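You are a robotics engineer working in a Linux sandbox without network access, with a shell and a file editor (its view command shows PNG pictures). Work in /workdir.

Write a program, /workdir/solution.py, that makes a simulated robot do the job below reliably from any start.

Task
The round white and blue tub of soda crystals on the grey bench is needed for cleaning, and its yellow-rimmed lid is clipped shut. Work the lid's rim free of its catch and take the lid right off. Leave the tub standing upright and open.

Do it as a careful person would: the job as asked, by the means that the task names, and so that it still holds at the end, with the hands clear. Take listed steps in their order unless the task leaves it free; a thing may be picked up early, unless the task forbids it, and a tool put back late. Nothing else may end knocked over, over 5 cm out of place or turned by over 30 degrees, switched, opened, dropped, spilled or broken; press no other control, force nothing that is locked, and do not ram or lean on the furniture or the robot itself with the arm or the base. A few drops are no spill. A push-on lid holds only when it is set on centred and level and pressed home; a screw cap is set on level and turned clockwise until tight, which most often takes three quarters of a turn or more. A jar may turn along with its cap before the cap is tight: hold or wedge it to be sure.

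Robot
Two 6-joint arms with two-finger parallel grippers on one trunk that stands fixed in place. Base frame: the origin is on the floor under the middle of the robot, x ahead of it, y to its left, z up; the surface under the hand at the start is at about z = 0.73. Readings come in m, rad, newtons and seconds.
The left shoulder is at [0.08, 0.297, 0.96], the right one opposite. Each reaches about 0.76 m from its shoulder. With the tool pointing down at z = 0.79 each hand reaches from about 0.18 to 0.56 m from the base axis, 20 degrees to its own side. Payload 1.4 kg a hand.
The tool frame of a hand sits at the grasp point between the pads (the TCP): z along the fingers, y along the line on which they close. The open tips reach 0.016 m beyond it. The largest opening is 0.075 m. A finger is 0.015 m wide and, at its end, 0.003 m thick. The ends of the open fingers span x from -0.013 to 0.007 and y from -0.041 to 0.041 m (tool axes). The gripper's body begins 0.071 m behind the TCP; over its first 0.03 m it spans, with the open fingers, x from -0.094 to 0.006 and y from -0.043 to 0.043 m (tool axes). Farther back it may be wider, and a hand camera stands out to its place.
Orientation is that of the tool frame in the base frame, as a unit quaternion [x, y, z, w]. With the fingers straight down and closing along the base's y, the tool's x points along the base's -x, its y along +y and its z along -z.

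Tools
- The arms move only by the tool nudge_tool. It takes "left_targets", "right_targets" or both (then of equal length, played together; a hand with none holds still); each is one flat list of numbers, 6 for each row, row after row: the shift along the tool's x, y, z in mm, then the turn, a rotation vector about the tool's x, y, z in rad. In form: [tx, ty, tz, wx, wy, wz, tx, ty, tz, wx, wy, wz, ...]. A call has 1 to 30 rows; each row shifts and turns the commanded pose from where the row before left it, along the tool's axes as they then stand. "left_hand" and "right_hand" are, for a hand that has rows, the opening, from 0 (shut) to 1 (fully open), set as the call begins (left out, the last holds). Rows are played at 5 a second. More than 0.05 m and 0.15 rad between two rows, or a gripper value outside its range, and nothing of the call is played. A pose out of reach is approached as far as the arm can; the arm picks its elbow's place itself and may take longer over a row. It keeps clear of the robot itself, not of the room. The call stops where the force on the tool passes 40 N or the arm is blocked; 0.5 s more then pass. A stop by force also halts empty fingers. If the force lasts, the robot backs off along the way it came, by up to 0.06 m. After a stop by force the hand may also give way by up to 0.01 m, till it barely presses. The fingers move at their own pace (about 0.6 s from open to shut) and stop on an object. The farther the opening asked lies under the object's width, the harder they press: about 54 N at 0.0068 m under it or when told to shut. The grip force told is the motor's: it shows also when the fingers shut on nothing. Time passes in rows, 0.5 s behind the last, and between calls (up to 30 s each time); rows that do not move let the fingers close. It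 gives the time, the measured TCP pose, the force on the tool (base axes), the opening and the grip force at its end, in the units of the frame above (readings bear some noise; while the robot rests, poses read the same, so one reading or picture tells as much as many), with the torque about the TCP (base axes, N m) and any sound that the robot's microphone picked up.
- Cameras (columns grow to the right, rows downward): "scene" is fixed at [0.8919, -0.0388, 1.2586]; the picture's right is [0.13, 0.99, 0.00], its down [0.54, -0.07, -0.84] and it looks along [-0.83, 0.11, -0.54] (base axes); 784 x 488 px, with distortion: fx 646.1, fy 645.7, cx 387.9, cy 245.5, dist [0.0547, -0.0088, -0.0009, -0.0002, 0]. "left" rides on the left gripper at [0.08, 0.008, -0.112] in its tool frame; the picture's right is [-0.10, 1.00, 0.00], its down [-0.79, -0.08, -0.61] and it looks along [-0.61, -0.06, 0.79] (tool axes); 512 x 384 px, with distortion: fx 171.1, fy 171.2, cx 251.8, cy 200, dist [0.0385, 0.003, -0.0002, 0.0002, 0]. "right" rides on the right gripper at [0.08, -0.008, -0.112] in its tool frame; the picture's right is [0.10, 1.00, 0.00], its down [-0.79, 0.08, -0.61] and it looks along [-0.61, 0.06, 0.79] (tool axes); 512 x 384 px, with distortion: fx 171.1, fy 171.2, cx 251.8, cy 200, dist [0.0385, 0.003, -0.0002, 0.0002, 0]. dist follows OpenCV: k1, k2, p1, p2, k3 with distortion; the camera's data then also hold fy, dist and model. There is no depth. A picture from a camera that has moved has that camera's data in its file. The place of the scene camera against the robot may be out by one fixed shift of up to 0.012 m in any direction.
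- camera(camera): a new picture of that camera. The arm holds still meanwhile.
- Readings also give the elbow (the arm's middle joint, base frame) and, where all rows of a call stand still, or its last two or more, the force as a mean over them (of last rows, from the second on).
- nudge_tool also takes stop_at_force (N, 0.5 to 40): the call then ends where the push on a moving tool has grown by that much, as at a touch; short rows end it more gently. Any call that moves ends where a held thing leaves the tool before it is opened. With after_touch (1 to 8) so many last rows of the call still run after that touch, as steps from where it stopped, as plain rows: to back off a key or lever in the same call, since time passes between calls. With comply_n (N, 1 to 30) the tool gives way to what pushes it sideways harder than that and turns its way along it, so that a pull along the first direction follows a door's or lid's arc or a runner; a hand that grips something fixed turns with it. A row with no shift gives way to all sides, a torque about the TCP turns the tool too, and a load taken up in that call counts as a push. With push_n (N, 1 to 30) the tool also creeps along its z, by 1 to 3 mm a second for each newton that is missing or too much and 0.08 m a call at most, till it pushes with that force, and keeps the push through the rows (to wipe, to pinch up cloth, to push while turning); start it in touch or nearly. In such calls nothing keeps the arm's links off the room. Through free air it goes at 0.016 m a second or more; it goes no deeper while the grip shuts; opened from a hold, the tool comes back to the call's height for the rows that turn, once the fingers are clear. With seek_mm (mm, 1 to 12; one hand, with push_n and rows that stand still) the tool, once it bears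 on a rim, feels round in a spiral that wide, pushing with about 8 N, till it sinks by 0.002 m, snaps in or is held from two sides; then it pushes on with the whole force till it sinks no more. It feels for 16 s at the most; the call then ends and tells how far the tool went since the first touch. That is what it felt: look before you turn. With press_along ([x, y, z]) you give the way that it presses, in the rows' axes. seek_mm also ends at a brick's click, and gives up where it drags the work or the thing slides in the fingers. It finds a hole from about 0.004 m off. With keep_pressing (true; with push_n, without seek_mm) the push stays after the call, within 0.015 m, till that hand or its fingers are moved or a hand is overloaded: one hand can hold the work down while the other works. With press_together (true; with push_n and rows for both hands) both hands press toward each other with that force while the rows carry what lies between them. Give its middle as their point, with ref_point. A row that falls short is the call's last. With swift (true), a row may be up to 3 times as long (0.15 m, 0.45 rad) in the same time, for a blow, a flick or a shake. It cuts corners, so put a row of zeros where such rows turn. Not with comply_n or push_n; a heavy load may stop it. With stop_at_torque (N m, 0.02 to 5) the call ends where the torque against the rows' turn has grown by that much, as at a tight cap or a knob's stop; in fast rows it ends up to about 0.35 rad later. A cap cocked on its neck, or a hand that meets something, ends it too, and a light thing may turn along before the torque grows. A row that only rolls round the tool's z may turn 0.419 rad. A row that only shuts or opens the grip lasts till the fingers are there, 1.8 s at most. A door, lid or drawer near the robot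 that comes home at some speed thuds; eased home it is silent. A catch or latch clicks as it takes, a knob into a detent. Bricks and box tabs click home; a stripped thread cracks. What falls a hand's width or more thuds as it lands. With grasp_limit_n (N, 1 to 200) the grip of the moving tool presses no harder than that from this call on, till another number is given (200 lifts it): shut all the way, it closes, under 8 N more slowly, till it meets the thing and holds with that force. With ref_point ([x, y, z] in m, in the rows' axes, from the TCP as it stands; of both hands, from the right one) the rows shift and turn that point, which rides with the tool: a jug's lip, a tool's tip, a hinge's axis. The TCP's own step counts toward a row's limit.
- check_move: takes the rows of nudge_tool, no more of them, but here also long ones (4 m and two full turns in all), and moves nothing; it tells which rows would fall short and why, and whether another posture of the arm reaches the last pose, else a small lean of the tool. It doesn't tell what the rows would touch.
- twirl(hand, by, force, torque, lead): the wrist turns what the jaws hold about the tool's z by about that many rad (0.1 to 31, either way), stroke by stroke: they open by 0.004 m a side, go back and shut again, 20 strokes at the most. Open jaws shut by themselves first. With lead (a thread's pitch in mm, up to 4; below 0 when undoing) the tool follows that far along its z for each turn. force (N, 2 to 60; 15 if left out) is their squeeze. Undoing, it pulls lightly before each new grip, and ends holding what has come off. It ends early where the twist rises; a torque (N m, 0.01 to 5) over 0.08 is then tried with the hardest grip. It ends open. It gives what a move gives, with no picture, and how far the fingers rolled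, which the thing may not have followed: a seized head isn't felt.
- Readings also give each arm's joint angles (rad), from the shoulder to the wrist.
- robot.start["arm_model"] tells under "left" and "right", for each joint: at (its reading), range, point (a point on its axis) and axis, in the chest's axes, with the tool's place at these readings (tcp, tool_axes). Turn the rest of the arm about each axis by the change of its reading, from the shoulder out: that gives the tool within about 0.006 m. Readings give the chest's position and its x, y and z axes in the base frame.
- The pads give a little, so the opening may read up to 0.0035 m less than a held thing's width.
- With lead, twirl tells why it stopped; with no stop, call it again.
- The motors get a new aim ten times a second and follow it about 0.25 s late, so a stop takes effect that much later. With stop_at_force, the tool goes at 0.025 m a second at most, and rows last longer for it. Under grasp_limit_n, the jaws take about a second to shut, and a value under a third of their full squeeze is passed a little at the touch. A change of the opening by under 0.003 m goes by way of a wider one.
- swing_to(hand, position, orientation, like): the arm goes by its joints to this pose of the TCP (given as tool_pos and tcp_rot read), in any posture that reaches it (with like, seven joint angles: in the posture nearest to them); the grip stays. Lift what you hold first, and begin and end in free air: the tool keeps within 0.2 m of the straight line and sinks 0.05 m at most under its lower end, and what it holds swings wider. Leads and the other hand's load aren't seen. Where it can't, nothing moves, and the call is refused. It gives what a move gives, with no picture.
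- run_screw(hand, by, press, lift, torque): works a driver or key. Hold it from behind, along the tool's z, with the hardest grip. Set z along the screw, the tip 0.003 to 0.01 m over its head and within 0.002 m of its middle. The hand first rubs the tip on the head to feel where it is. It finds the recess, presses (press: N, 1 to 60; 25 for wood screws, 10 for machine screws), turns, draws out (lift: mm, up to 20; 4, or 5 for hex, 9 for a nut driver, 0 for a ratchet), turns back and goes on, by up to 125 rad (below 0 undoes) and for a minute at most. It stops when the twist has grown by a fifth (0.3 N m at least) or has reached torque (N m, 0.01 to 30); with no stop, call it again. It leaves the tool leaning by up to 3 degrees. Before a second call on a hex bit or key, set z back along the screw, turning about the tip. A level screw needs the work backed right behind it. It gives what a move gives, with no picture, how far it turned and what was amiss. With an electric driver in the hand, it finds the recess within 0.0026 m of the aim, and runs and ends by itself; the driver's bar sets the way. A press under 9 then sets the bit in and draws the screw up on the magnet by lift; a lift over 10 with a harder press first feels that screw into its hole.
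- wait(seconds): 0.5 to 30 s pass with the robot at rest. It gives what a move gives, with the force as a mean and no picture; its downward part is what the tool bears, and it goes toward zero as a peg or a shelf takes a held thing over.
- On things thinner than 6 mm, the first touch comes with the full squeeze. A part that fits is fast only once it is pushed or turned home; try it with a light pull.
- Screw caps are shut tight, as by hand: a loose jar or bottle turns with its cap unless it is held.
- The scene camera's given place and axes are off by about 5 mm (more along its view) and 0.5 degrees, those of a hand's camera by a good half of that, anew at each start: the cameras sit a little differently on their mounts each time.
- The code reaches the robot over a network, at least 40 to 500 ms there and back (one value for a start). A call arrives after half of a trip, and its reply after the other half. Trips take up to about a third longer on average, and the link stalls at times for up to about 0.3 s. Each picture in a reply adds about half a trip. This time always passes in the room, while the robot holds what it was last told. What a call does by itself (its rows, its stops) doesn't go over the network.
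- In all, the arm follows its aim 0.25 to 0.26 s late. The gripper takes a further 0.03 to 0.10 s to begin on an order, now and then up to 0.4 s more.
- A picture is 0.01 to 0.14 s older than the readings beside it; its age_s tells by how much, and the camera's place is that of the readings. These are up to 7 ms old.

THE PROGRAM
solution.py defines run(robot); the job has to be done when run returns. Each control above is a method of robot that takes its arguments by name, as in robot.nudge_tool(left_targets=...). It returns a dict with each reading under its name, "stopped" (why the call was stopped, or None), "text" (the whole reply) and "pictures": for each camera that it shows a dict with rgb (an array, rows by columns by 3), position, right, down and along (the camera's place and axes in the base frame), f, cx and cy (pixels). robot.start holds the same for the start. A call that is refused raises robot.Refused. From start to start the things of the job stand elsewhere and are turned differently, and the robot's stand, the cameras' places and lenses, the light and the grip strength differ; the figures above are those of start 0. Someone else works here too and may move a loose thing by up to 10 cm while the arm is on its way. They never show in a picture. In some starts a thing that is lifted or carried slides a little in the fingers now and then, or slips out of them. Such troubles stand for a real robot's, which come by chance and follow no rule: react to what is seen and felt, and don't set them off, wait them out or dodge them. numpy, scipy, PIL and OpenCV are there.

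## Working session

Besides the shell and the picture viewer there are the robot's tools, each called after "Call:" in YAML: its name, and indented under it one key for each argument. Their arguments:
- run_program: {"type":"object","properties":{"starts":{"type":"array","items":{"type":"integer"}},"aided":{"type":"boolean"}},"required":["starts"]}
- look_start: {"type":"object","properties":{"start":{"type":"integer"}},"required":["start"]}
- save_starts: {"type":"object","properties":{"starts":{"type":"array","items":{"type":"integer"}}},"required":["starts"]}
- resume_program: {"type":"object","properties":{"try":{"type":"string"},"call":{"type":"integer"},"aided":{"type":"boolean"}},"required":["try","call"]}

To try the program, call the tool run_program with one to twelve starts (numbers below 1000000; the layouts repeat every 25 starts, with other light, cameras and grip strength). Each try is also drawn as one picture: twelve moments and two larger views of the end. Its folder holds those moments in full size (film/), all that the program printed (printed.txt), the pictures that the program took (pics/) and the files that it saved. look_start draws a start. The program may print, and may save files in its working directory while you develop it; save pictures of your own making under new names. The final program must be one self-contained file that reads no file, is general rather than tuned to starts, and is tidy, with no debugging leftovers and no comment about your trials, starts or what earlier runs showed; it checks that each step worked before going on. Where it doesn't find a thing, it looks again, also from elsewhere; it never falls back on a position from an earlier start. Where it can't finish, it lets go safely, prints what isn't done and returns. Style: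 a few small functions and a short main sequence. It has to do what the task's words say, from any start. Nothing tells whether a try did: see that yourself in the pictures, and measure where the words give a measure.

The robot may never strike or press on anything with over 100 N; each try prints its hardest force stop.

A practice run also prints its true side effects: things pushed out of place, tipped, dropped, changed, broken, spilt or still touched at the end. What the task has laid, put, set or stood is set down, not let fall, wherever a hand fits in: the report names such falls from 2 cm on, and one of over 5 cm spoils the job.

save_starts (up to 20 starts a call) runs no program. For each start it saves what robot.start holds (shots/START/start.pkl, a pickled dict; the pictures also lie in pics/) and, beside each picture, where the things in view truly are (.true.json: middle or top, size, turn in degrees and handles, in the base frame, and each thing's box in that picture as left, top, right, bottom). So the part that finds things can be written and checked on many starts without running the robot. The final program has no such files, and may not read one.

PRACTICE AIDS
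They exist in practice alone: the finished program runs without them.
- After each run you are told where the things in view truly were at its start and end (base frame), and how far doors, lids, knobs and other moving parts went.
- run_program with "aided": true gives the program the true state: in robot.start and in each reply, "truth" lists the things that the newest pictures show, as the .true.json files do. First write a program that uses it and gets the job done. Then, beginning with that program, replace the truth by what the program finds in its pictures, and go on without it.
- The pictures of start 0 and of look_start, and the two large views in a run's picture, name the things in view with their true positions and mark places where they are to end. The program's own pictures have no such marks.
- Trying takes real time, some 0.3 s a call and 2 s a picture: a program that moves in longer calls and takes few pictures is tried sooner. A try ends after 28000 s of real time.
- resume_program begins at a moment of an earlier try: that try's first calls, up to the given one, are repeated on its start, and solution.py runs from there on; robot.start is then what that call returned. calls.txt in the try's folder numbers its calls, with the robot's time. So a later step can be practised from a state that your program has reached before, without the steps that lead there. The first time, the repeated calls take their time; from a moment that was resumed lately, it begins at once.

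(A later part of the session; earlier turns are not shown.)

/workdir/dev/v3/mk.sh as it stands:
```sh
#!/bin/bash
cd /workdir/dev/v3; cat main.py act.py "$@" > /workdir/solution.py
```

```bash
cd /workdir; ls dev/v4; cat dev/v4/main.py
```

```text
act.py
log.py
main.py
main_old.py
mk.sh
mkfinal.sh
spot.py
t1.py
t2.py
t3.py
t7.py
to.py
to2.py
ts.py
util.py
x2.py
x3.py
"""Unclip the lid of the soda tub, lift it off and lay it on the bench.

One hand backs the tub. From the other side, shut fingertips go against the wall just under the
rim and are spread: the lower one holds the wall down while the upper one lifts the rim out of
its catch. The loose lid is then pinched by its rim and laid on a clear patch of the bench.
"""
import re
from collections import namedtuple
from itertools import product

import cv2
import numpy as np
from scipy.optimize import least_squares
from scipy.spatial.transform import Rotation

UP = np.array([0.0, 0.0, 1.0])
BENCH_Z = 0.73
LID_ABOVE_BENCH = 0.106
LID_R, LID_H, LABEL_R, WALL_R = 0.0578, 0.010, 0.0475, 0.054
FINGERTIP = np.array([-0.003, 0.0, 0.016])  # tool frame: middle of the shut tips' edge
TIP_CORNER = np.array([0.007, 0.0, 0.016])  # tool frame: that edge's corner on the camera's side
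LEAD = 0.11  # how far the lower prying tip advances on the upper one, per unit of opening
LAY_PITCH = np.radians(35)
LIFT = 0.09
CELL, HOLE_PITCH = 0.002, 0.1

Pose = namedtuple("Pose", "p R")
Lid = namedtuple("Lid", "centre up score")
# Tips at the wall: heading of the tub's middle from them, their depth under the lid's middle,
# the hand's angles (off that heading, down, about itself) and the side that its camera is on.
Stance = namedtuple("Stance", "inward below slant pitch cant flip")


class GiveUp(Exception):
    """The job cannot be finished."""


# ---------------------------------------------------------------- geometry

def unit(v):
    return v / np.linalg.norm(v)


def turn(vector):
    return cv2.Rodrigues(np.asarray(vector, float))[0]


def tilt_to(up):
    return turn(np.cross(UP, up))


def turn_between(start, end):
    """Rotation vector, in the axes of start, that leads to end."""
    return Rotation.from_matrix(start.T @ end).as_rotvec()


def level(heading):
    return np.array([np.cos(heading), np.sin(heading), 0.0])


def hand_axes(heading, pitch, flip):
    """Fingers pitched down along heading; camera to their left (flip 1), right (-1) or under them (0)."""
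    z = level(heading) * np.cos(pitch) - UP * np.sin(pitch)
    y = level(heading + np.pi / 2)
    return np.column_stack([np.cross(y, z), y, z]) @ turn([0, 0, flip * np.pi / 2])


def circle(centre, up, radius):
    angle = np.linspace(0, 2 * np.pi, 48, endpoint=False)[:, None]
    x = unit(np.cross(up, [0.3, 1.0, 0.0]))
    return centre + radius * (np.cos(angle) * x + np.sin(angle) * np.cross(up, x))


# ---------------------------------------------------------------- arm

class Arm:
    """One arm: its model, its last readings (pose) and the pose it was last told to take (aim)."""

    JOINTS = [0, 1, 3, 4, 5, 6]
    DRAG = np.array([0.004, 0.014, 0.006, 0.005, 0.006, 0.003])  # rad that friction holds each joint back
    STIFFNESS = np.array([80, 80, 80, 10, 10, 10])  # N m per rad

    def __init__(self, robot, side, sounds):
        model, chest = robot.start["arm_model"][side], np.array(robot.start["chest position"])
        self.robot, self.side, self.sign = robot, side, 1 if side == "left" else -1
        self.rest, self.axes = np.array(model["at"])[self.JOINTS], np.array(model["axis"])[self.JOINTS]
        self.points = np.array(model["point"])[self.JOINTS] + chest
        self.low, self.high = (np.array(model["range"])[self.JOINTS] + [0.03, -0.03]).T
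        self.low[2] = 0.45  # the elbow stays bent
        self.tool = Pose(model["tcp"] + chest, Rotation.from_matrix(np.transpose(model["tool_axes"])).as_matrix())
        self.sounds, self.camera_error = sounds, None
        self.read(robot.start)
        self.goal = self.aim = self.pose

    def read(self, reply):
        self.pose = Pose(np.array(reply[self.side + "_tool_pos"]),
                         Rotation.from_quat(reply[self.side + "_tcp_rot"]).as_matrix())
        self.joints = np.array(reply[self.side + "_joint angles"])[self.JOINTS]
        self.width = reply[self.side + "_grip_width"]
        self.listen(reply)

    def listen(self, reply):
        self.sounds += re.findall("pop|snap", str(reply.get("heard")))

    def bearing(self, point):
        return np.arctan2(*(point - self.points[0])[1::-1])

    def forward(self, joints):
        """Tool pose and Jacobian at these joint angles."""
        R, shift, points, axes = np.eye(3), np.zeros(3), [], []
        for angle, axis, point in zip(joints - self.rest, self.axes, self.points):
            points.append(R @ point + shift)
            axes.append(R @ axis)
            R = R @ turn(unit(axis) * angle)
            shift = points[-1] - R @ point
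        p = R @ self.tool.p + shift
        return Pose(p, R @ self.tool.R), np.hstack([np.cross(axes, p - np.array(points)), axes]).T

    def solve(self, goal, joints=None):
        """Joint angles for goal and whether they reach it; at a joint's end the orientation gives way."""
        if joints is None:
            joints = np.array([-self.bearing(goal.p), 0.8, 1.2, -0.5, 1.57, 0.0])
        weight = np.repeat([1.0, 0.08], 3)
        for _ in range(40):
            pose, jacobian = self.forward(joints)
            error = weight * np.r_[goal.p - pose.p, pose.R @ turn_between(pose.R, goal.R)]
            jacobian, free = jacobian * weight[:, None], np.ones(6)
            for _ in range(2):
                J = jacobian * free
                step = np.linalg.solve(J.T @ J + 2e-5 * np.eye(6), J.T @ error)
                free *= ~(((joints <= self.low) & (step < 0)) | ((joints >= self.high) & (step > 0)))
            joints = np.clip(joints + step / max(1, np.abs(step).max() / 0.4), self.low, self.high)
            if np.abs(step).max() < 1e-3:
                break
        return joints, np.linalg.norm(error) < 1e-3

    def reaches(self, *poses):
        return all(self.solve(pose)[1] for pose in poses)

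    def rows(self, poses):
        """The poses as nudge_tool's rows, going on from the aim."""
        return [float(x) for before, pose in zip([self.aim] + poses, poses)
                for x in (*(before.R.T @ (pose.p - before.p) * 1000), *turn_between(before.R, pose.R))]

    def pressing(self, forces):
        """The aims that make the soft arm press with these forces where it stands."""
        joints = self.solve(self.goal, self.joints)[0]
        give = self.forward(joints)[1][:3] / self.STIFFNESS
        return [self.forward(joints + force @ give)[0] for force in forces]

    def path(self, goal, step):
        """The reachable pose nearest to goal, and aims about step apart that lead there by way of the joints."""
        start = self.solve(self.aim, self.joints)[0]
        near = np.linalg.norm(turn_between(self.aim.R, goal.R)) < 0.5
        end = self.solve(goal, start if near else None)[0]
        last, poses = end + self.DRAG * np.clip((end - self.joints) / 0.003, -1, 1), [self.aim]
        for share in np.linspace(0, 1, 120):
            pose = self.forward(start + (last - start) * share)[0]
            if share == 1 or np.linalg.norm(pose.p - poses[-1].p) > step \
                    or np.linalg.norm(turn_between(poses[-1].R, pose.R)) > 0.11:
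                poses.append(pose)
        return self.forward(end)[0], poses[1:]

    def move(self, goal, step=0.03, opening=None, **stops):
        self.goal, poses = self.path(goal, step)
        follow({self: poses}, opening, **stops)

    def may_move(self, goal):
        """Whether the arm gets to goal without meeting the robot's own body."""
        poses = self.path(goal, 0.04)[1][::-2][::-1]
        return "fall short" not in self.robot.check_move(**{self.side + "_targets": self.rows(poses)})["text"]

    def shift(self, by, step=0.03, **stops):
        self.move(Pose(self.goal.p + by, self.goal.R), step, **stops)

    def grip(self, opening):
        follow({self: [self.aim] * 3}, opening)

    def picture(self):
        """A picture from the hand; the first that shows the fingers shut corrects the camera's place."""
        reply = self.robot.camera(camera=self.side)
        self.listen(reply)
        pic = dict(reply["pictures"][self.side])
        if self.camera_error is None and self.width < 0.001:
            self.camera_error = camera_error(pic, self.pose)
        if self.camera_error is not None:
            pic["position"] = pic["position"] + self.pose.R @ self.camera_error
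        return pic


def follow(paths, opening=None, **stops):
    """Play each arm's poses, all arms in step; where they are cut short, the arms' aims stay there."""
    robot, length = next((arm.robot, len(poses)) for arm, poses in paths.items())
    hands = {} if opening is None else {arm.side + "_hand": opening for arm in paths}
    for first in range(0, length, 30):
        rows = {arm.side + "_targets": arm.rows(poses[first:first + 30]) for arm, poses in paths.items()}
        reply = robot.nudge_tool(**rows, **hands, **stops)
        for arm, poses in paths.items():
            arm.read(reply)
            arm.aim = poses[:first + 30][-1]
        if reply["stopped"] or any(float(gap) > 0.004 for gap in re.findall(r"short by ([\d.]+) m", reply["text"])):
            for arm in paths:
                arm.goal = arm.aim = arm.pose
            return


# ---------------------------------------------------------------- seeing the lid

def camera_axes(pic):
    return np.array([pic["right"], pic["down"], pic["along"]], float)


def flatten(pic, points):
    """Points as seen by an ideal camera of focal length 1."""
    seen = (points - pic["position"]) @ camera_axes(pic).T
    return seen[:, :2] / np.maximum(seen[:, 2:], 0.01)


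def pixels(pic, points):
    flat = flatten(pic, points)
    r2 = (flat ** 2).sum(1, keepdims=True)
    return flat * (1 + pic["dist"][0] * r2 + pic["dist"][1] * r2 ** 2) * [pic["f"], pic["fy"]] + [pic["cx"], pic["cy"]]


def finger_outline(grow):
    """Points along the outline of the shut fingers (tool frame), grown outward by grow."""
    z = np.linspace(-0.046, 0.014, 40)
    y = np.interp(z, [-0.05, -0.012, 0.0, 0.014], [0.0215, 0.006, 0.0037, 0.0015]) + grow
    y, z = np.r_[y, -y, np.zeros(8)], np.r_[z, z, np.full(8, 0.0155 + 2 * grow)]
    return np.column_stack([np.full(len(z), TIP_CORNER[0]), y, z])


def camera_error(pic, tool):
    """The shift of the hand's camera (tool axes) that puts the shut fingers where it shows them."""
    grey = np.log(cv2.GaussianBlur(pic["rgb"].mean(2).astype(np.float32), (0, 0), 0.7) + 10)
    shifts = np.mgrid[-27:28, -27:28].reshape(2, -1).T * 0.0003 @ camera_axes(pic)[:2]

    def shade(grow):
        points = tool.p + finger_outline(grow) @ tool.R.T - shifts[:, None]
        where = pixels(pic, points.reshape(-1, 3)).astype(np.float32).reshape(len(shifts), -1, 2)
        return cv2.remap(grey, where, None, cv2.INTER_LINEAR)

    return tool.R.T @ shifts[np.sqrt(np.abs(shade(0.0007) - shade(-0.0007))).mean(1).argmax()]


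def yellow_mask(pic):
    """Yellow pixels at double size; near clear yellow, a washed-out one counts too."""
    image = cv2.GaussianBlur(cv2.resize(pic["rgb"], None, fx=2, fy=2).astype(np.float32), (0, 0), 1.0)
    cast = np.median((pic["rgb"] + 10.0) / (pic["rgb"][..., 1:2] + 10.0), (0, 1))
    glare = np.clip((image[..., :2].min(2) - 190) / 50, 0, 1)
    r, g, b = (image / cast ** (1 - glare[..., None])).transpose(2, 0, 1)
    yellow = np.where(g - b > 0.57 * (r - b), (np.minimum(r, 1.15 * g) - b) / (r + 20), 0)
    near = cv2.dilate((yellow > 0.33 - 0.15 * glare).astype(np.uint8), np.ones((31, 31), np.uint8))
    return near & (yellow > 0.2 - 0.16 * glare)


def lid_shapes(pic, centre, up):
    """Points whose hull is the lid's outline, and those whose hull is not yellow (label or tub)."""
    half = up * LID_H / 2
    shapes = [np.vstack([circle(centre - half, up, LID_R), circle(centre + 0.6 * half, up, LID_R),
                         circle(centre + half, up, LID_R - 0.002)])]
    height = (pic["position"] - centre) @ up
    if height > LID_H:
        shapes.append(circle(centre + 0.8 * half, up, LABEL_R))
    elif height < -LID_H:
        shapes.append(np.vstack([circle(centre - half, up, WALL_R), circle(centre - 10 * half, up, WALL_R)]))
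    return shapes


def edge_gaps(pic, edge, centre, up):
    """Pixels from each edge point to the nearest outline of a lid placed so."""
    gaps = []
    for shape in lid_shapes(pic, centre, up):
        hull = cv2.convexHull(flatten(pic, shape).astype(np.float32))[:, 0].astype(float)
        normal = (np.roll(hull, -1, 0) - hull)[:, ::-1] * [1, -1]
        normal /= np.linalg.norm(normal, axis=1, keepdims=True) + 1e-12
        gaps.append((edge @ normal.T - (normal * hull).sum(1)).max(1) * pic["f"])
    return np.where(np.abs(gaps[0]) < np.abs(gaps[-1]), gaps[0], gaps[-1])


def fit_lid(pic, mask, edge, guess, leeway):
    """Fit the lid to the yellow edge; leeway holds how far it may be from guess (x, y, z, lean)."""
    spread = np.array([*leeway, leeway[-1]])

    def place(change):
        return guess.centre + change[:3], unit(guess.up + np.r_[change[3:], 0])

    def cost(change, scale):
        gaps = edge_gaps(pic, edge, *place(change)) / scale
        return np.r_[gaps / np.sqrt(1 + gaps ** 2) * np.sqrt(60 / len(gaps)), change / spread]

    change = np.zeros(5)
    for scale in (12, 4, 1.2, 0.6):
        change = least_squares(cost, change, x_scale=[.01, .01, .01, .1, .1], max_nfev=12, ftol=1e-4, args=(scale,)).x
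    expected = np.zeros_like(mask)
    for value, shape in zip((1, 0), lid_shapes(pic, *place(change))):
        corners = np.clip(pixels(pic, shape) * 2 + 0.5, -4000, 4000).round().astype(np.int32)
        cv2.fillConvexPoly(expected, cv2.convexHull(corners), value)
    on_outline = (np.abs(edge_gaps(pic, edge, *place(change))) < 1.2).mean()
    return Lid(*place(change), on_outline * (expected & mask).sum() / max(expected.sum(), 1))


def yellow_patches(pic, mask):
    """Edge points (flattened) of the largest yellow patches."""
    lens = np.array([[pic["f"], 0, pic["cx"]], [0, pic["fy"], pic["cy"]], [0, 0, 1]])
    _, labels, stats, _ = cv2.connectedComponentsWithStats(cv2.dilate(mask, np.ones((15, 15), np.uint8)))
    for label in np.argsort(-stats[1:, cv2.CC_STAT_AREA])[:5] + 1:
        points = np.vstack(cv2.findContours(mask * (labels == label), cv2.RETR_LIST, cv2.CHAIN_APPROX_NONE)[0])
        points = points[((points > 1) & (points < np.array(mask.shape[::-1]) - 2)).all((1, 2))]
        if len(points) >= 80:
            outermost = (points[:, 0] @ circle(0, UP, 1.0)[:, :2].T).argmax(0)  # these tell its size
            points = (np.vstack([points[::max(1, len(points) // 150)], points[outermost]]) - 0.5) / 2
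            yield cv2.undistortPoints(points, lens, np.array(pic["dist"], float))[:, 0]


def rough_places(pic, edge, height):
    """Where a lid with this edge may be: judged by its size and, seen from above, by its height."""
    rays = np.column_stack([edge, np.ones(len(edge))]) @ camera_axes(pic)
    rays /= np.linalg.norm(rays, axis=1, keepdims=True)
    a, b = rays[list(np.unravel_index(np.argmin(rays @ rays.T), (len(rays),) * 2))]
    middle = unit(a + b)
    distances = [2 * LID_R / np.linalg.norm(a - b)]
    if middle[2] < -0.3:
        distances.append((height - pic["position"][2]) / middle[2])
    return [pic["position"] + middle * distance for distance in distances]


def best_lid(found):
    return max((lid for lid in found if lid.score > 0.35), key=lambda lid: lid.score, default=None)


def find_lid(pic, height=BENCH_Z + LID_ABOVE_BENCH):
    """The lid at about this height in the picture, or None."""
    mask = yellow_mask(pic)
    found = [fit_lid(pic, mask, edge, Lid(centre, UP, 0), (0.05, 0.05, 0.03, 0.08))
             for edge in yellow_patches(pic, mask)
             for centre in rough_places(pic, edge, height) if abs(centre[2] - height) < 0.08]
    return best_lid(lid for lid in found if abs(lid.centre[2] - height) < 0.05)


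def find_lid_again(pic, known):
    """The lid close to where it was known to be, or None."""
    mask, found = yellow_mask(pic), []
    for edge in yellow_patches(pic, mask):
        centres = rough_places(pic, edge, known.centre[2])[:1] + [known.centre + up * UP for up in (0, 0.012, -0.012)]
        found += [fit_lid(pic, mask, edge, known._replace(centre=centre), (0.02, 0.02, 0.02, 0.08))
                  for centre in centres if np.linalg.norm(centre - known.centre) < 0.05]
    return best_lid(lid for lid in found if np.linalg.norm(lid.centre - known.centre) < 0.03)
```

```bash
cd /workdir; cat dev/v4/act.py; cat dev/v4/mk.sh dev/v4/mkfinal.sh dev/v4/log.py
```

```text
# ---------------------------------------------------------------- seeing the bench

def bench_map(pic, tub):
    """The bench around the tub as from straight above (log colours), and each cell's place as x + iy."""
    steps = np.arange(-0.4, 0.4, CELL)
    places = tub + steps[:, None] + 1j * steps
    where = pixels(pic, np.column_stack([places.real.ravel(), places.imag.ravel(), np.full(places.size, BENCH_Z)]))
    where = where.astype(np.float32).reshape(*places.shape, 2)
    view = cv2.remap(np.log(pic["rgb"].astype(np.float32) + 20), where, None, cv2.INTER_LINEAR)
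    return cv2.GaussianBlur(view, (0, 0), 0.8), places


def distance_from(mask):
    return cv2.distanceTransform((~mask).astype(np.uint8), cv2.DIST_L2, 5) * CELL


def read_bench(view):
    """Each cell's distance from the nearest thing or edge, and the cells of small dark dots."""
    plain = cv2.morphologyEx(view, cv2.MORPH_CLOSE, np.ones((9, 9), np.uint8))
    change = cv2.morphologyEx(cv2.GaussianBlur(plain, (0, 0), 1.5), cv2.MORPH_GRADIENT, np.ones((5, 5), np.uint8))
    shade = plain.mean(2)
    room = distance_from((change.max(2) > 0.11) | (shade < np.median(shade[shade > 1]) - 0.6))
    _, _, stats, middles = cv2.connectedComponentsWithStats(((plain - view).mean(2) > 0.2).astype(np.uint8))
    column, row = middles[stats[:, 2:4].max(1) < 8].round().astype(int).T
    alone = room[row, column] > 0.008
    return room, (row[alone], column[alone])


def depth_on_bench(places, dots, tub):
    """How far places lie within the rectangle round the tub and the dots that form the bench's grid of holes."""
    gaps = (dots[:, None] - dots) / HOLE_PITCH
    axis = np.exp(0.25j * np.angle((gaps[np.abs(np.abs(gaps) - 1) < 0.08] ** 4).sum()))
    holes = dots[(np.abs((gaps / axis) ** 4 - 1) < 0.35).any(1)]
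    known, places = np.r_[holes, tub] / axis, places / axis
    return np.min([places.real - known.real.min(), known.real.max() - places.real,
                   places.imag - known.imag.min(), known.imag.max() - places.imag], 0)


def clear_spots(pic, lid):
    """Points of the bench near the tub with room for the lid, the best first."""
    tub = complex(*lid.centre[:2])
    view, places = bench_map(pic, tub)
    room, dots = read_bench(view)
    depth, away = depth_on_bench(places, places[dots], tub), np.abs(places - tub)
    merit = np.minimum(room, 0.09) + 0.5 * np.minimum(depth, 0.04) - 0.15 * np.abs(away - 0.17)
    fit = (room > LID_R + 0.005) & (depth > -0.005) & (np.indices(room.shape) % 8 == 0).all(0)
    return [np.array([spot.real, spot.imag, BENCH_Z]) for spot in places[fit][np.argsort(-merit[fit])]]


# ---------------------------------------------------------------- planning

def heading_of(stance):
    return stance.inward - stance.flip * stance.slant


def way_in(stance):
    return level((stance.inward + heading_of(stance)) / 2)


def wall_pose(lid, stance, depth):
    """The hand with the corner of its tips depth beyond the tub's wall."""
    lean = tilt_to(lid.up)
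    R = lean @ hand_axes(heading_of(stance), stance.pitch, stance.flip) @ turn([0, 0, stance.flip * stance.cant])
    corner = depth * way_in(stance) - WALL_R * level(stance.inward) - stance.below * UP
    return Pose(lid.centre + lean @ corner - R @ TIP_CORNER, R)


def standoff_pose(lid, stance):
    """The hand short of the lid and above it, with all of it in view."""
    R = wall_pose(lid, stance, 0).R
    return Pose(lid.centre - 0.115 * level(heading_of(stance)) - 0.03 * R[:, 0] + 0.065 * UP, R)


def lay_pose(arm, spot, height):
    """The hand, pitched down, with its tips height above the near rim of a lid lying at spot."""
    heading = arm.bearing(spot)
    R = hand_axes(heading, LAY_PITCH, -arm.sign)
    return Pose(spot - WALL_R * level(heading) + height * UP - R @ FINGERTIP, R)


def first_in_reach(arm, lid, stances):
    return next((stance for stance in stances if arm.reaches(
        wall_pose(lid, stance, 0.03), wall_pose(lid, stance, -0.03), standoff_pose(lid, stance))), None)


def pry_stances(arm, helper, lid):
    """Stances on opposite sides of the tub, for the prying hand and the bracing one (None if out of reach)."""
    alone = None
    for pitch, brace_pitches in product(np.radians([0, 3, 6]), np.radians([[30, 25], [20, 12]])):
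        for inward in -arm.sign * np.radians([85, 95, 75, 105, 65, 55, 45]):
            cants = {slant: np.arcsin((LEAD + np.sin(pitch)) / np.sin(slant)) for slant in np.radians([25, 35])}
            stance = first_in_reach(arm, lid, (Stance(inward, 0.0115, slant, pitch, cant, -arm.sign)
                                               for slant, cant in cants.items()))
            brace = stance and first_in_reach(helper, lid, (
                Stance(inward + np.pi, 0.02, slant, down, 0, arm.sign)
                for down, slant in product(brace_pitches, np.radians([25, 40, 55, 70]))))
            if brace:
                return stance, brace
            alone = alone or stance
    return alone, None


def pinch_stance(arm, lid):
    return first_in_reach(arm, lid, (
        Stance(arm.bearing(lid.centre) - arm.sign * away, -0.001, -0.19, pitch, 0, -arm.sign)
        for pitch, away in product(np.radians([0, 4, 8, 12, 16]), np.radians([20, 30, 10, 40, 0, 50, 60]))))


def clears_tub(arm, spot, lid, margin):
    """Whether the lid at spot, and the hand that lays it there, keep off the tub."""
    ahead, aside, _ = (lid.centre - spot) @ turn(UP * arm.bearing(spot))
    return np.hypot(ahead, aside) > 0.125 + margin and (ahead > 0.045 + margin or abs(aside) > 0.145 + margin)


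def can_lay(arm, spot):
    drawn_back = lay_pose(arm, spot - 0.035 * level(arm.bearing(spot)), 0)
    return arm.reaches(lay_pose(arm, spot, LID_ABOVE_BENCH + LIFT), drawn_back) and arm.may_move(drawn_back)


# ---------------------------------------------------------------- looking

def rise(arm):
    if arm.goal.p[2] < BENCH_Z + 0.17:
        arm.shift(UP * (BENCH_Z + 0.19 - arm.goal.p[2]))


def hover(arm, heading, reach, opening=None):
    """Hold the hand high over the bench, pointing down, at this heading and reach from the shoulder."""
    rise(arm)
    place = np.r_[(arm.points[0] + reach * level(heading))[:2], BENCH_Z + 0.275]
    arm.move(Pose(place, hand_axes(heading, 1.4, 0)), opening=opening)


def park(arm):
    hover(arm, 0.4 * arm.sign, 0.27)


def overlook(arm, point, short=0.14):
    """Take a picture from above, with the hand that much short of point."""
    hover(arm, arm.bearing(point), max(0.25, np.linalg.norm((point - arm.points[0])[:2]) - short), 0.0)
    return arm.picture()


def locate(arms):
    """Where the lid is on the tub: from the scene camera, else from a hand above the bench."""
    for arm in arms:
        park(arm)
    lid = find_lid(arm.robot.camera(camera="scene")["pictures"]["scene"])
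    for (x, y), arm in product(((0.6, 0.05), (0.48, -0.05), (0.65, 0.25)), arms):
        if lid is None:
            lid = find_lid(overlook(arm, np.array([x, y * arm.sign, BENCH_Z])))
            park(arm)
    if lid is None:
        raise GiveUp("no lid is seen on the tub")
    return Lid(np.r_[lid.centre[:2], BENCH_Z + LID_ABOVE_BENCH], UP, lid.score)


def choose_spot(arm, lid):
    """A clear patch of the bench on which the hand can lay the lid."""
    for aside, short in ((0, 0.24), (0.12, 0.12), (-0.12, 0.2), (0.2, 0.3)):
        pic = overlook(arm, lid.centre + arm.sign * aside * level(np.pi / 2), short)
        for spot in clear_spots(pic, lid):
            if clears_tub(arm, spot, lid, 0.02) and can_lay(arm, spot):
                return spot
    raise GiveUp("there is no room to lay the lid, which lies loose on the tub")


def lid_lies_on_bench(arm, spot):
    return any(find_lid(overlook(arm, spot, short), BENCH_Z + LID_H) for short in (0.1, 0.2))


def tub_stands_open(arm, lid):
    """Whether the white inside of the tub shows where its lid was."""
    for short in (0.14, 0.2):
        pic = overlook(arm, lid.centre, short)
        white = pic["rgb"].min(2).astype(np.float32)
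        mouth, around = (np.median(cv2.remap(white, pixels(pic, ring).astype(np.float32)[None], None, cv2.INTER_LINEAR))
                         for ring in (circle(lid.centre, UP, 0.025), circle(lid.centre, UP, 0.1)))
        if mouth > 1.25 * around:
            return True
    return False


# ---------------------------------------------------------------- working the lid

def lid_is_loose(arm):
    """The catch pops as it lets go, and snaps if it takes again."""
    return arm.sounds[-1:] == ["pop"]


def holds_lid(arm):
    return 0.004 < arm.width < 0.014


def close_in(arm, lid, stance, opening):
    """Bring the tips near the wall by the hand's camera; the lid as that shows it, or None if it has gone."""
    arm.move(standoff_pose(lid, stance), opening=opening)
    seen = find_lid(arm.picture())
    if seen is None or np.linalg.norm((seen.centre - lid.centre)[:2]) > 0.05:
        return None
    for depth, step in ((-0.03, 0.02), (-0.008, 0.006)):
        arm.move(wall_pose(seen, stance, depth), step)
        seen = find_lid_again(arm.picture(), seen)
        if seen is None:
            return None
    return seen


def back_off(arm, stance):
    arm.shift(-0.035 * way_in(stance), 0.01)
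    rise(arm)


def squeeze(stances, forces):
    follow({arm: arm.pressing(np.outer(forces, level(stance.inward))) for arm, stance in stances.items()})


def pry(arm, stances, lid, force):
    """With the tub pressed between the hands, open the arm's tips between wall and rim; the lid as last seen."""
    near = []
    for hand, stance in stances.items():
        near.append(hand)
        seen = close_in(hand, lid, stance, 0.0)
        if seen is None:
            break
        hand.move(wall_pose(seen, stance, -0.001), 0.004)
    else:
        squeeze(stances, np.linspace(0, force, 10))
        arm.grip(0.3)
        squeeze(stances, np.linspace(force, 0, 8))
    for hand in reversed(near):
        back_off(hand, stances[hand])
    return seen


def unclip(arms):
    """Pry at the rim until the catch lets go; the arm that reaches the lid, and where the lid is."""
    for force in (8, 8, 10, 10, 13, 13):
        lid = locate(arms)
        for arm, helper in (arms, arms[::-1]):
            stance, brace = pry_stances(arm, helper, lid)
            if stance:
                break
        else:
            raise GiveUp("the tub is out of reach")
        if not lid_is_loose(arm):
            seen = pry(arm, {helper: brace, arm: stance}, lid, force) if brace else pry(arm, {arm: stance}, lid, 3)
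            lid = seen._replace(up=UP) if seen else lid
            park(helper)
        if lid_is_loose(arm):
            return arm, lid
    raise GiveUp("the lid is still clipped on")


def take_lid(arm, lid, spot):
    """Pinch the loose lid by its rim and lift it clear of the tub; where it was, or None if it is not held."""
    stance = pinch_stance(arm, lid)
    if stance is None:
        raise GiveUp("the loose lid is out of reach")
    seen = close_in(arm, lid, stance, 0.45)
    if seen and clears_tub(arm, spot, seen, 0):
        arm.move(wall_pose(seen, stance, 0.006), 0.004)
        arm.grip(0.0)
        if holds_lid(arm) and lid_is_loose(arm):
            arm.shift(LIFT * UP, 0.008)
            if holds_lid(arm):
                return seen
        arm.grip(0.45)
    back_off(arm, stance)
    return None


def lay_lid(arm, spot):
    """Lower the lid's far edge onto the bench, then let the near edge down on the lower finger."""
    far_edge_down = 2 * LID_R * np.sin(LAY_PITCH)
    for height, step in ((LID_ABOVE_BENCH + LIFT, 0.02), (far_edge_down + 0.03, 0.02), (far_edge_down - 0.003, 0.005)):
        arm.move(lay_pose(arm, spot, height), step)
        if not holds_lid(arm):
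            print("The lid slipped out of the fingers.")
            return
    arm.picture()  #DEV
    arm.grip(0.25)
    arm.picture()  #DEV
    arm.move(lay_pose(arm, spot, 0.009), 0.005, stop_at_force=15)
    arm.picture()  #DEV
    arm.shift(-0.03 * level(arm.bearing(spot)), 0.006)


def let_go(arm):
    if holds_lid(arm):
        arm.shift(-(arm.goal.p[2] - BENCH_Z) * UP, 0.005, stop_at_force=8)
        arm.grip(0.45)
    rise(arm)


def open_tub(arms):
    for _ in range(4):
        arm, lid = unclip(arms)
        spot = choose_spot(arm, lid)
        taken = take_lid(arm, lid, spot)
        if taken:
            lay_lid(arm, np.r_[spot[:2], taken.centre[2] - LID_ABOVE_BENCH])
        if lid_lies_on_bench(arm, spot):
            if not tub_stands_open(arm, taken or lid):
                raise GiveUp("the lid is off, but the tub is not seen standing open")
            return
    raise GiveUp("the lid is still on the tub")


def run(robot):
    sounds = []
    arms = [Arm(robot, side, sounds) for side in ("left", "right")]
    try:
        open_tub(arms)
        print("The tub stands open and its lid lies on the bench.")
    except (GiveUp, robot.Refused) as trouble:
        print("Not done:", trouble)
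        for arm in arms:
            let_go(arm)
#!/bin/bash
cd /workdir/dev/v4; cat main.py act.py "$@" > /workdir/solution.py
#!/bin/bash
cd /workdir/dev/v4; cat main.py act.py | grep -v '#DEV' > /workdir/solution.py


# ---- dev logging
np.set_printoptions(precision=3, suppress=True, linewidth=200)
_log = open('log.txt', 'w'); _n = [0]
def L(*a): print(*a, file=_log, flush=True)
def _fmt(x):
    if isinstance(x, Lid): return f'Lid({(x.centre*1000).round(1)} {x.up[:2]} {x.score:.2f})'
    if isinstance(x, np.ndarray): return str((x*1000).round(1))
    if isinstance(x, Stance): return f'St(in {np.degrees(x.inward):.0f} sl {np.degrees(x.slant):.0f} p {np.degrees(x.pitch):.0f} c {np.degrees(x.cant):.0f} {x.flip})'
    if isinstance(x, (tuple, list)): return '(' + ' '.join(map(_fmt, x[:4])) + ')'
    return 'pic' if isinstance(x, dict) else str(x)
def _wrap(name):
    f = globals().get(name)
    if f is None: return
    def g(*a, **k):
        r = f(*a, **k); L(' ', name, '->', _fmt(r)); return r
    globals()[name] = g
for _x in 'camera_error find_lid pry_stances pinch_stance close_in unclip take_lid lay_lid locate choose_spot lid_lies_on_bench tub_stands_open'.split(): _wrap(_x)
class _Spy:
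    def __init__(s, r): s.r = r; s.start = r.start; s.Refused = r.Refused; s.n = 0
    def __getattr__(s, name):
        def call(**k):
            rep = getattr(s.r, name)(**k); s.n += 1
            side = 'right' if 'right_targets' in k and 'left_targets' not in k else 'left'
            notes = [l for l in rep['text'].split('\n') if l.strip() and not l.startswith(('left_', 'right_', 'chest', 'clock', 'taken', 'stops so far', 'truth')) and 'picture' not in l and 'joints allow' not in l]
            if name == 'check_move': L(s.n, 'check', rep['text'][:60])
            elif name == 'camera':
                t = rep.get('truth') or []; t = (t['things'] if isinstance(t, dict) else t) or []
                L(s.n, 'camera', k['camera'], *[f"{x['name'][-3:]} {x['centre']} y{x['yaw']:.0f} t{x['tilt']}" for x in t if x['name'] in ('lid', 'soda crystals tub')], *notes)
                cv2.imwrite(f'c{s.n:03d}.jpg', rep['pictures'][k['camera']]['rgb'][:, :, ::-1])
            else:
                L(s.n, f"t={rep['clock']:.1f}", side[0], len(k.get(side + '_targets', [])) // 6, 'rows', (np.array(rep[side + '_tool_pos']) * 1000).round(1), 'F', rep[side + '_force'], 'w', rep[side + '_grip_width'], 'q', np.round(rep[side + '_joint angles'], 2)[[0, 1, 3, 4, 5, 6]], *(['RF', rep['right_force']] if len([x for x in k if 'targets' in x]) > 1 else []), *notes)
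            return rep
        return call
_run = run
def run(robot): _run(_Spy(robot))

_pic = Arm.picture
def _picture(arm):
    pic = _pic(arm); lid = _last.get(arm.side)
    if lid is not None and np.linalg.norm(arm.pose.p - lid.centre) < 0.11 and abs(arm.pose.p[2] - lid.centre[2]) < 0.04: lid = _again(pic, lid)
    else: lid = None
    if lid is not None:
        d = lid.centre - arm.pose.p - arm.pose.R @ TIP_CORNER
        below = d @ lid.up; d = d - below * lid.up; n = unit(d); R = arm.pose.R; ydown = -R[:, 1] * np.sign(R[2, 1])
        L(f"  geo gap {np.linalg.norm(d)*1000-54:.1f} below {below*1000:.1f} slant {np.degrees(np.arcsin(np.cross(R[:,2], n) @ lid.up)):.0f} lead {ydown @ n:.2f} pitch {np.degrees(np.arcsin(-R[:,2] @ lid.up)):.1f} score {lid.score:.2f}")
    return pic
Arm.picture = _picture; _last = {}; _again = find_lid_again; _wp = wall_pose
def wall_pose(lid, stance, depth):
    _last['left' if stance.flip < 0 else 'right'] = lid; return _wp(lid, stance, depth)
```

View /workdir/runs/032_start207/film.png

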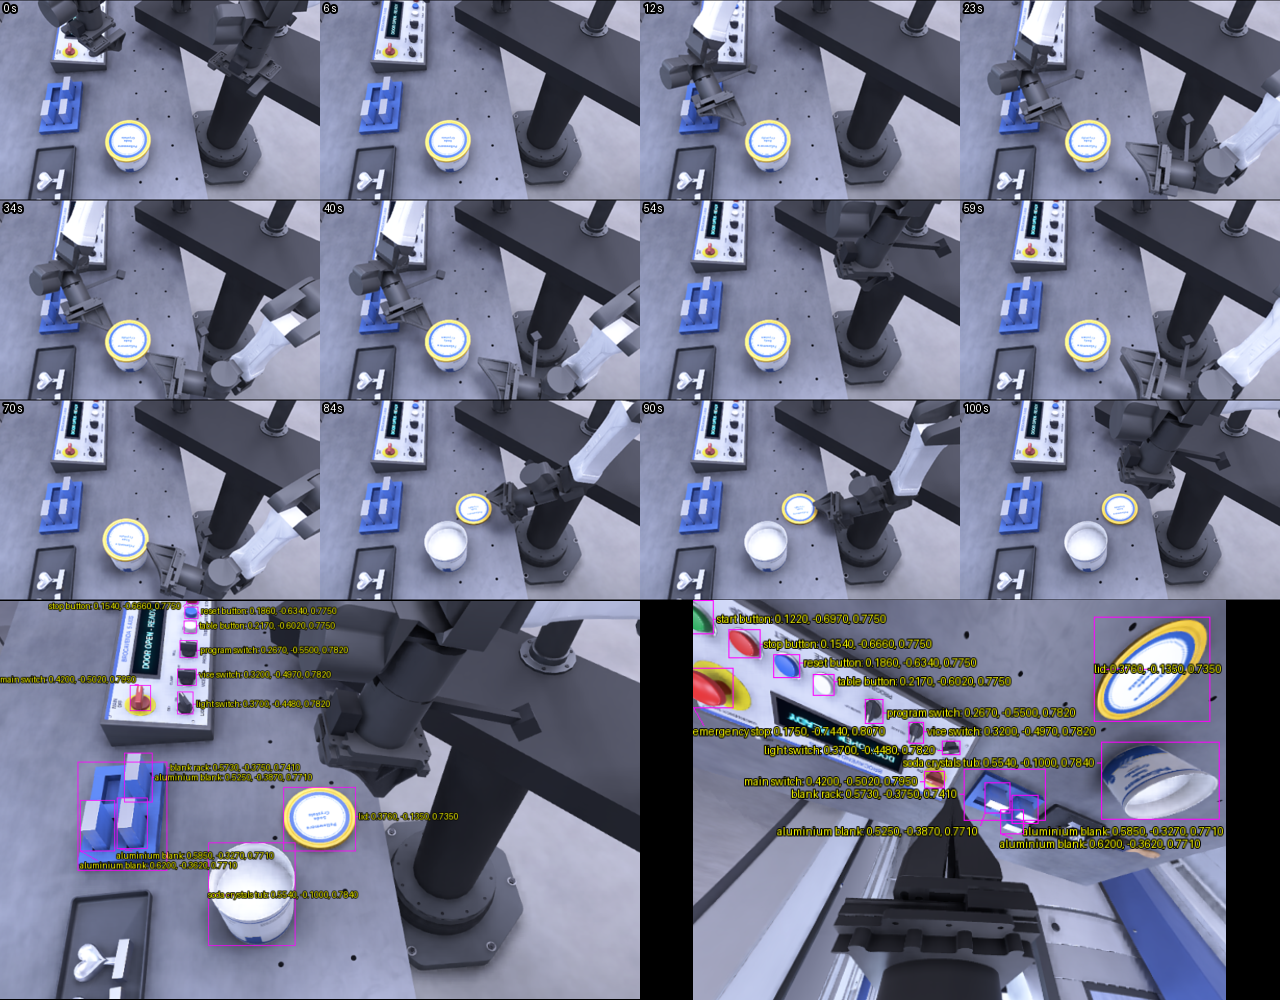

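```bash
cd /workdir; ls runs | tail -12; ls runs/032_start207 runs/032_start207/pics | head -80; head -30 runs/032_start207/log.txt | cut -c1-330; echo; head -22 runs/032_start116/log.txt | cut -c1-330
```

```text
029_start3
030_start22
031_start100
031_start108
031_start110
031_start116
031_start118
031_start122
032_start100
032_start116
032_start205
032_start207
runs/032_start207:
c003.jpg
c005.jpg
c007.jpg
c009.jpg
c012.jpg
c014.jpg
c016.jpg
c027.jpg
c030.jpg
c032.jpg
c034.jpg
c041.jpg
c043.jpg
c045.jpg
c049.jpg
c051.jpg
calls.txt
film
film.png
log.txt
pics
printed.txt
solution.py

runs/032_start207/pics:
000_left.json
000_left.png
000_right.json
000_right.png
000_scene.json
000_scene.png
004_scene.json
004_scene.png
006_right.json
006_right.png
009_right.json
009_right.png
011_right.json
011_right.png
015_left.json
015_left.png
018_left.json
018_left.png
021_left.json
021_left.png
036_left.json
036_left.png
040_left.json
040_left.png
042_left.json
042_left.png
045_left.json
045_left.png
054_left.json
054_left.png
057_left.json
057_left.png
059_left.json
059_left.png
065_left.json
065_left.png
067_left.json
067_left.png
1 t=3.2 l 12 rows [ 309.8  403.8 1006.6] F [3.9, -0.3, 0.3] w 0.0749 q [-0.4   0.    1.7   1.26  1.57  0.02]
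2 t=5.1 r 5 rows [ 306.7 -405.7 1006.3] F [4.5, -1.0, 2.5] w 0.0749 q [-0.4  -0.    1.71  1.26  1.57  0.  ]
3 camera scene tub [0.552, -0.095, 0.784] y-51 t0 lid [0.552, -0.095, 0.836] y-51 t0
  find_lid -> Lid([553.8 -97.4 848. ] [0.006 0.009] 0.83)
  locate -> Lid([553.8 -97.4 836. ] [0. 0.] 0.83)
  pry_stances -> (St(in -85 sl 25 p 0 c 15 -1) St(in 95 sl 25 p 30 c 0 1))
4 t=9.4 r 11 rows [ 542.7 -215.2  899.1] F [3.0, -2.1, 0.6] w 0.0 q [-0.14  0.83  1.32  0.64  0.56  0.4 ]
5 camera right tub [0.552, -0.095, 0.784] y-51 t0 lid [0.552, -0.095, 0.836] y-51 t0
  camera_error -> [1.7 2.2 1.1]
  find_lid -> Lid([ 545.9 -100.1  851. ] [-0.038 -0.038] 0.78)
6 t=12.2 r 4 rows [ 548.4 -199.3  834.1] F [0.1, -0.4, 3.1] w 0.0 q [-0.11  0.96  1.42  0.33  0.54  0.48]
7 camera right tub [0.552, -0.095, 0.784] y-51 t0 lid [0.552, -0.095, 0.836] y-51 t0
  geo gap 28.1 below 18.4 slant 19 lead -0.47 pitch 30.4 score 0.71
8 t=15.5 r 4 rows [ 546.6 -179.3  829.8] F [2.9, -1.4, -1.5] w 0.0 q [-0.07  0.95  1.46  0.24  0.55  0.55]
9 camera right tub [0.552, -0.095, 0.784] y-51 t0 lid [0.552, -0.095, 0.836] y-51 t0
  geo gap 8.6 below 23.1 slant 17 lead -0.46 pitch 30.1 score 0.70
  close_in -> Lid([ 542.9 -101.9  847.8] [-0.038 -0.038] 0.70)
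10 t=18.2 r 2 rows [ 548.6 -171.9  832. ] F [5.1, -1.3, -2.1] w 0.0 q [-0.05  0.95  1.46  0.21  0.56  0.58]
11 t=23.0 l 19 rows [519.4  16.7 889.4] F [1.0, -0.9, 2.2] w 0.0 q [ 0.28  0.99  1.92 -1.33  0.8   1.83] the left upper arm leant on something, up to 10 N
12 camera left tub [0.552, -0.095, 0.784] y-51 t0 lid [0.552, -0.095, 0.836] y-51 t0
  camera_error -> [-2.1  4.3 -1.3]
  find_lid -> Lid([552.3 -93.7 835.5] [0.048 0.034] 0.56)
13 t=25.6 l 4 rows [535.    5.7 816.8] F [-2.0, 1.7, 1.3] w 0.0 q [ 0.29  1.28  1.69 -1.4   0.82  1.89]
14 camera left tub [0.552, -0.095, 0.784] y-51 t0 lid [0.552, -0.095, 0.836] y-51 t0
  geo gap 29.9 below 15.5 slant -16 lead 0.06 pitch 0.2 score 0.99
15 t=28.8 l 4 rows [547.3 -13.9 818.6] F [-4.8, 1.6, 5.2] w 0.0 q [ 0.33  1.32  1.59 -1.34  0.85  1.92]
16 camera left tub [0.552, -0.095, 0.784] y-51 t0 lid [0.552, -0.095, 0.836] y-51 t0
  geo gap 9.1 below 14.0 slant -22 lead 0.09 pitch 0.6 score 0.97
  close_in -> Lid([559.4 -92.7 838. ] [0.061 0.056] 0.97)
17 t=31.6 l 2 rows [550.9 -21.1 818.7] F [-2.9, 1.1, 3.7] w 0.0 q [ 0.34  1.33  1.56 -1.33  0.87  1.92]

1 t=2.1 l 9 rows [344.3 337.4 989.1] F [0.0, -0.2, 0.2] w 0.075 q [-0.15  0.12  1.65  1.26  1.57  0.12] the left upper arm leant on something, up to 14 N stopped in row 7 (left hand): the arm was blocked; the commanded pose is now the measured one
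2 t=4.1 r 5 rows [ 308.3 -405.9 1006.3] F [1.3, -0.5, 3.0] w 0.075 q [-0.4  -0.    1.71  1.25  1.58  0.01] the left upper arm leant on something, up to 5 N
3 camera scene tub [0.496, 0.03, 0.784] y-169 t0 lid [0.496, 0.03, 0.836] y-169 t0
  find_lid -> Lid([503.1  33.5 843.5] [-0.009 -0.015] 0.74)
  locate -> Lid([503.1  33.5 836. ] [0. 0.] 0.74)
  pry_stances -> (St(in -95 sl 25 p 0 c 15 -1) St(in 85 sl 25 p 30 c 0 1))
4 t=8.7 r 14 rows [470.1 -81.6 898.6] F [-0.3, -1.7, 3.3] w 0.0 q [ 0.19  0.46  2.06 -0.22  0.85  1.04]
5 camera right tub [0.496, 0.03, 0.784] y-169 t0 lid [0.496, 0.03, 0.836] y-169 t0
  camera_error -> [ 1.7 -4.7  1.6]
  find_lid -> Lid([489.6  26.4 832.8] [0.026 0.01 ] 0.77)
6 t=11.3 r 4 rows [473.5 -71.2 820.9] F [-2.6, -1.1, 2.0] w 0.0 q [ 0.22  0.7   2.06 -0.44  0.88  1.06]
7 camera right tub [0.496, 0.03, 0.784] y-169 t0 lid [0.496, 0.03, 0.836] y-169 t0
  geo gap 31.3 below 19.4 slant 16 lead -0.47 pitch 30.0 score 0.86
8 t=14.7 r 5 rows [483.1 -49.2 817.4] F [-5.6, -2.1, 4.3] w 0.0 q [ 0.26  0.74  1.99 -0.45  0.92  1.1 ]
9 camera right tub [0.496, 0.03, 0.784] y-169 t0 lid [0.496, 0.03, 0.836] y-169 t0
  geo gap 8.4 below 22.4 slant 18 lead -0.47 pitch 30.4 score 0.77
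  close_in -> Lid([493.3  28.1 830.8] [0.021 0.009] 0.77)
10 t=17.6 r 2 rows [486.8 -40.9 818.7] F [-1.7, -0.9, 3.6] w 0.0 q [ 0.28  0.75  1.97 -0.45  0.93  1.12]
11 t=21.9 l 17 rows [491.2 151.5 892. ] F [3.0, 1.3, -0.1] w 0.0 q [-0.05  0.96  1.99 -1.37  0.29  1.83] the left upper arm leant on something, up to 10 N
12 camera left tub [0.496, 0.03, 0.784] y-169 t0 lid [0.496, 0.03, 0.836] y-169 t0
  camera_error -> [-1.2  0.2 -0.9]
  find_lid -> Lid([484.9  30.2 838.5] [-0.072 -0.001] 0.77)
```

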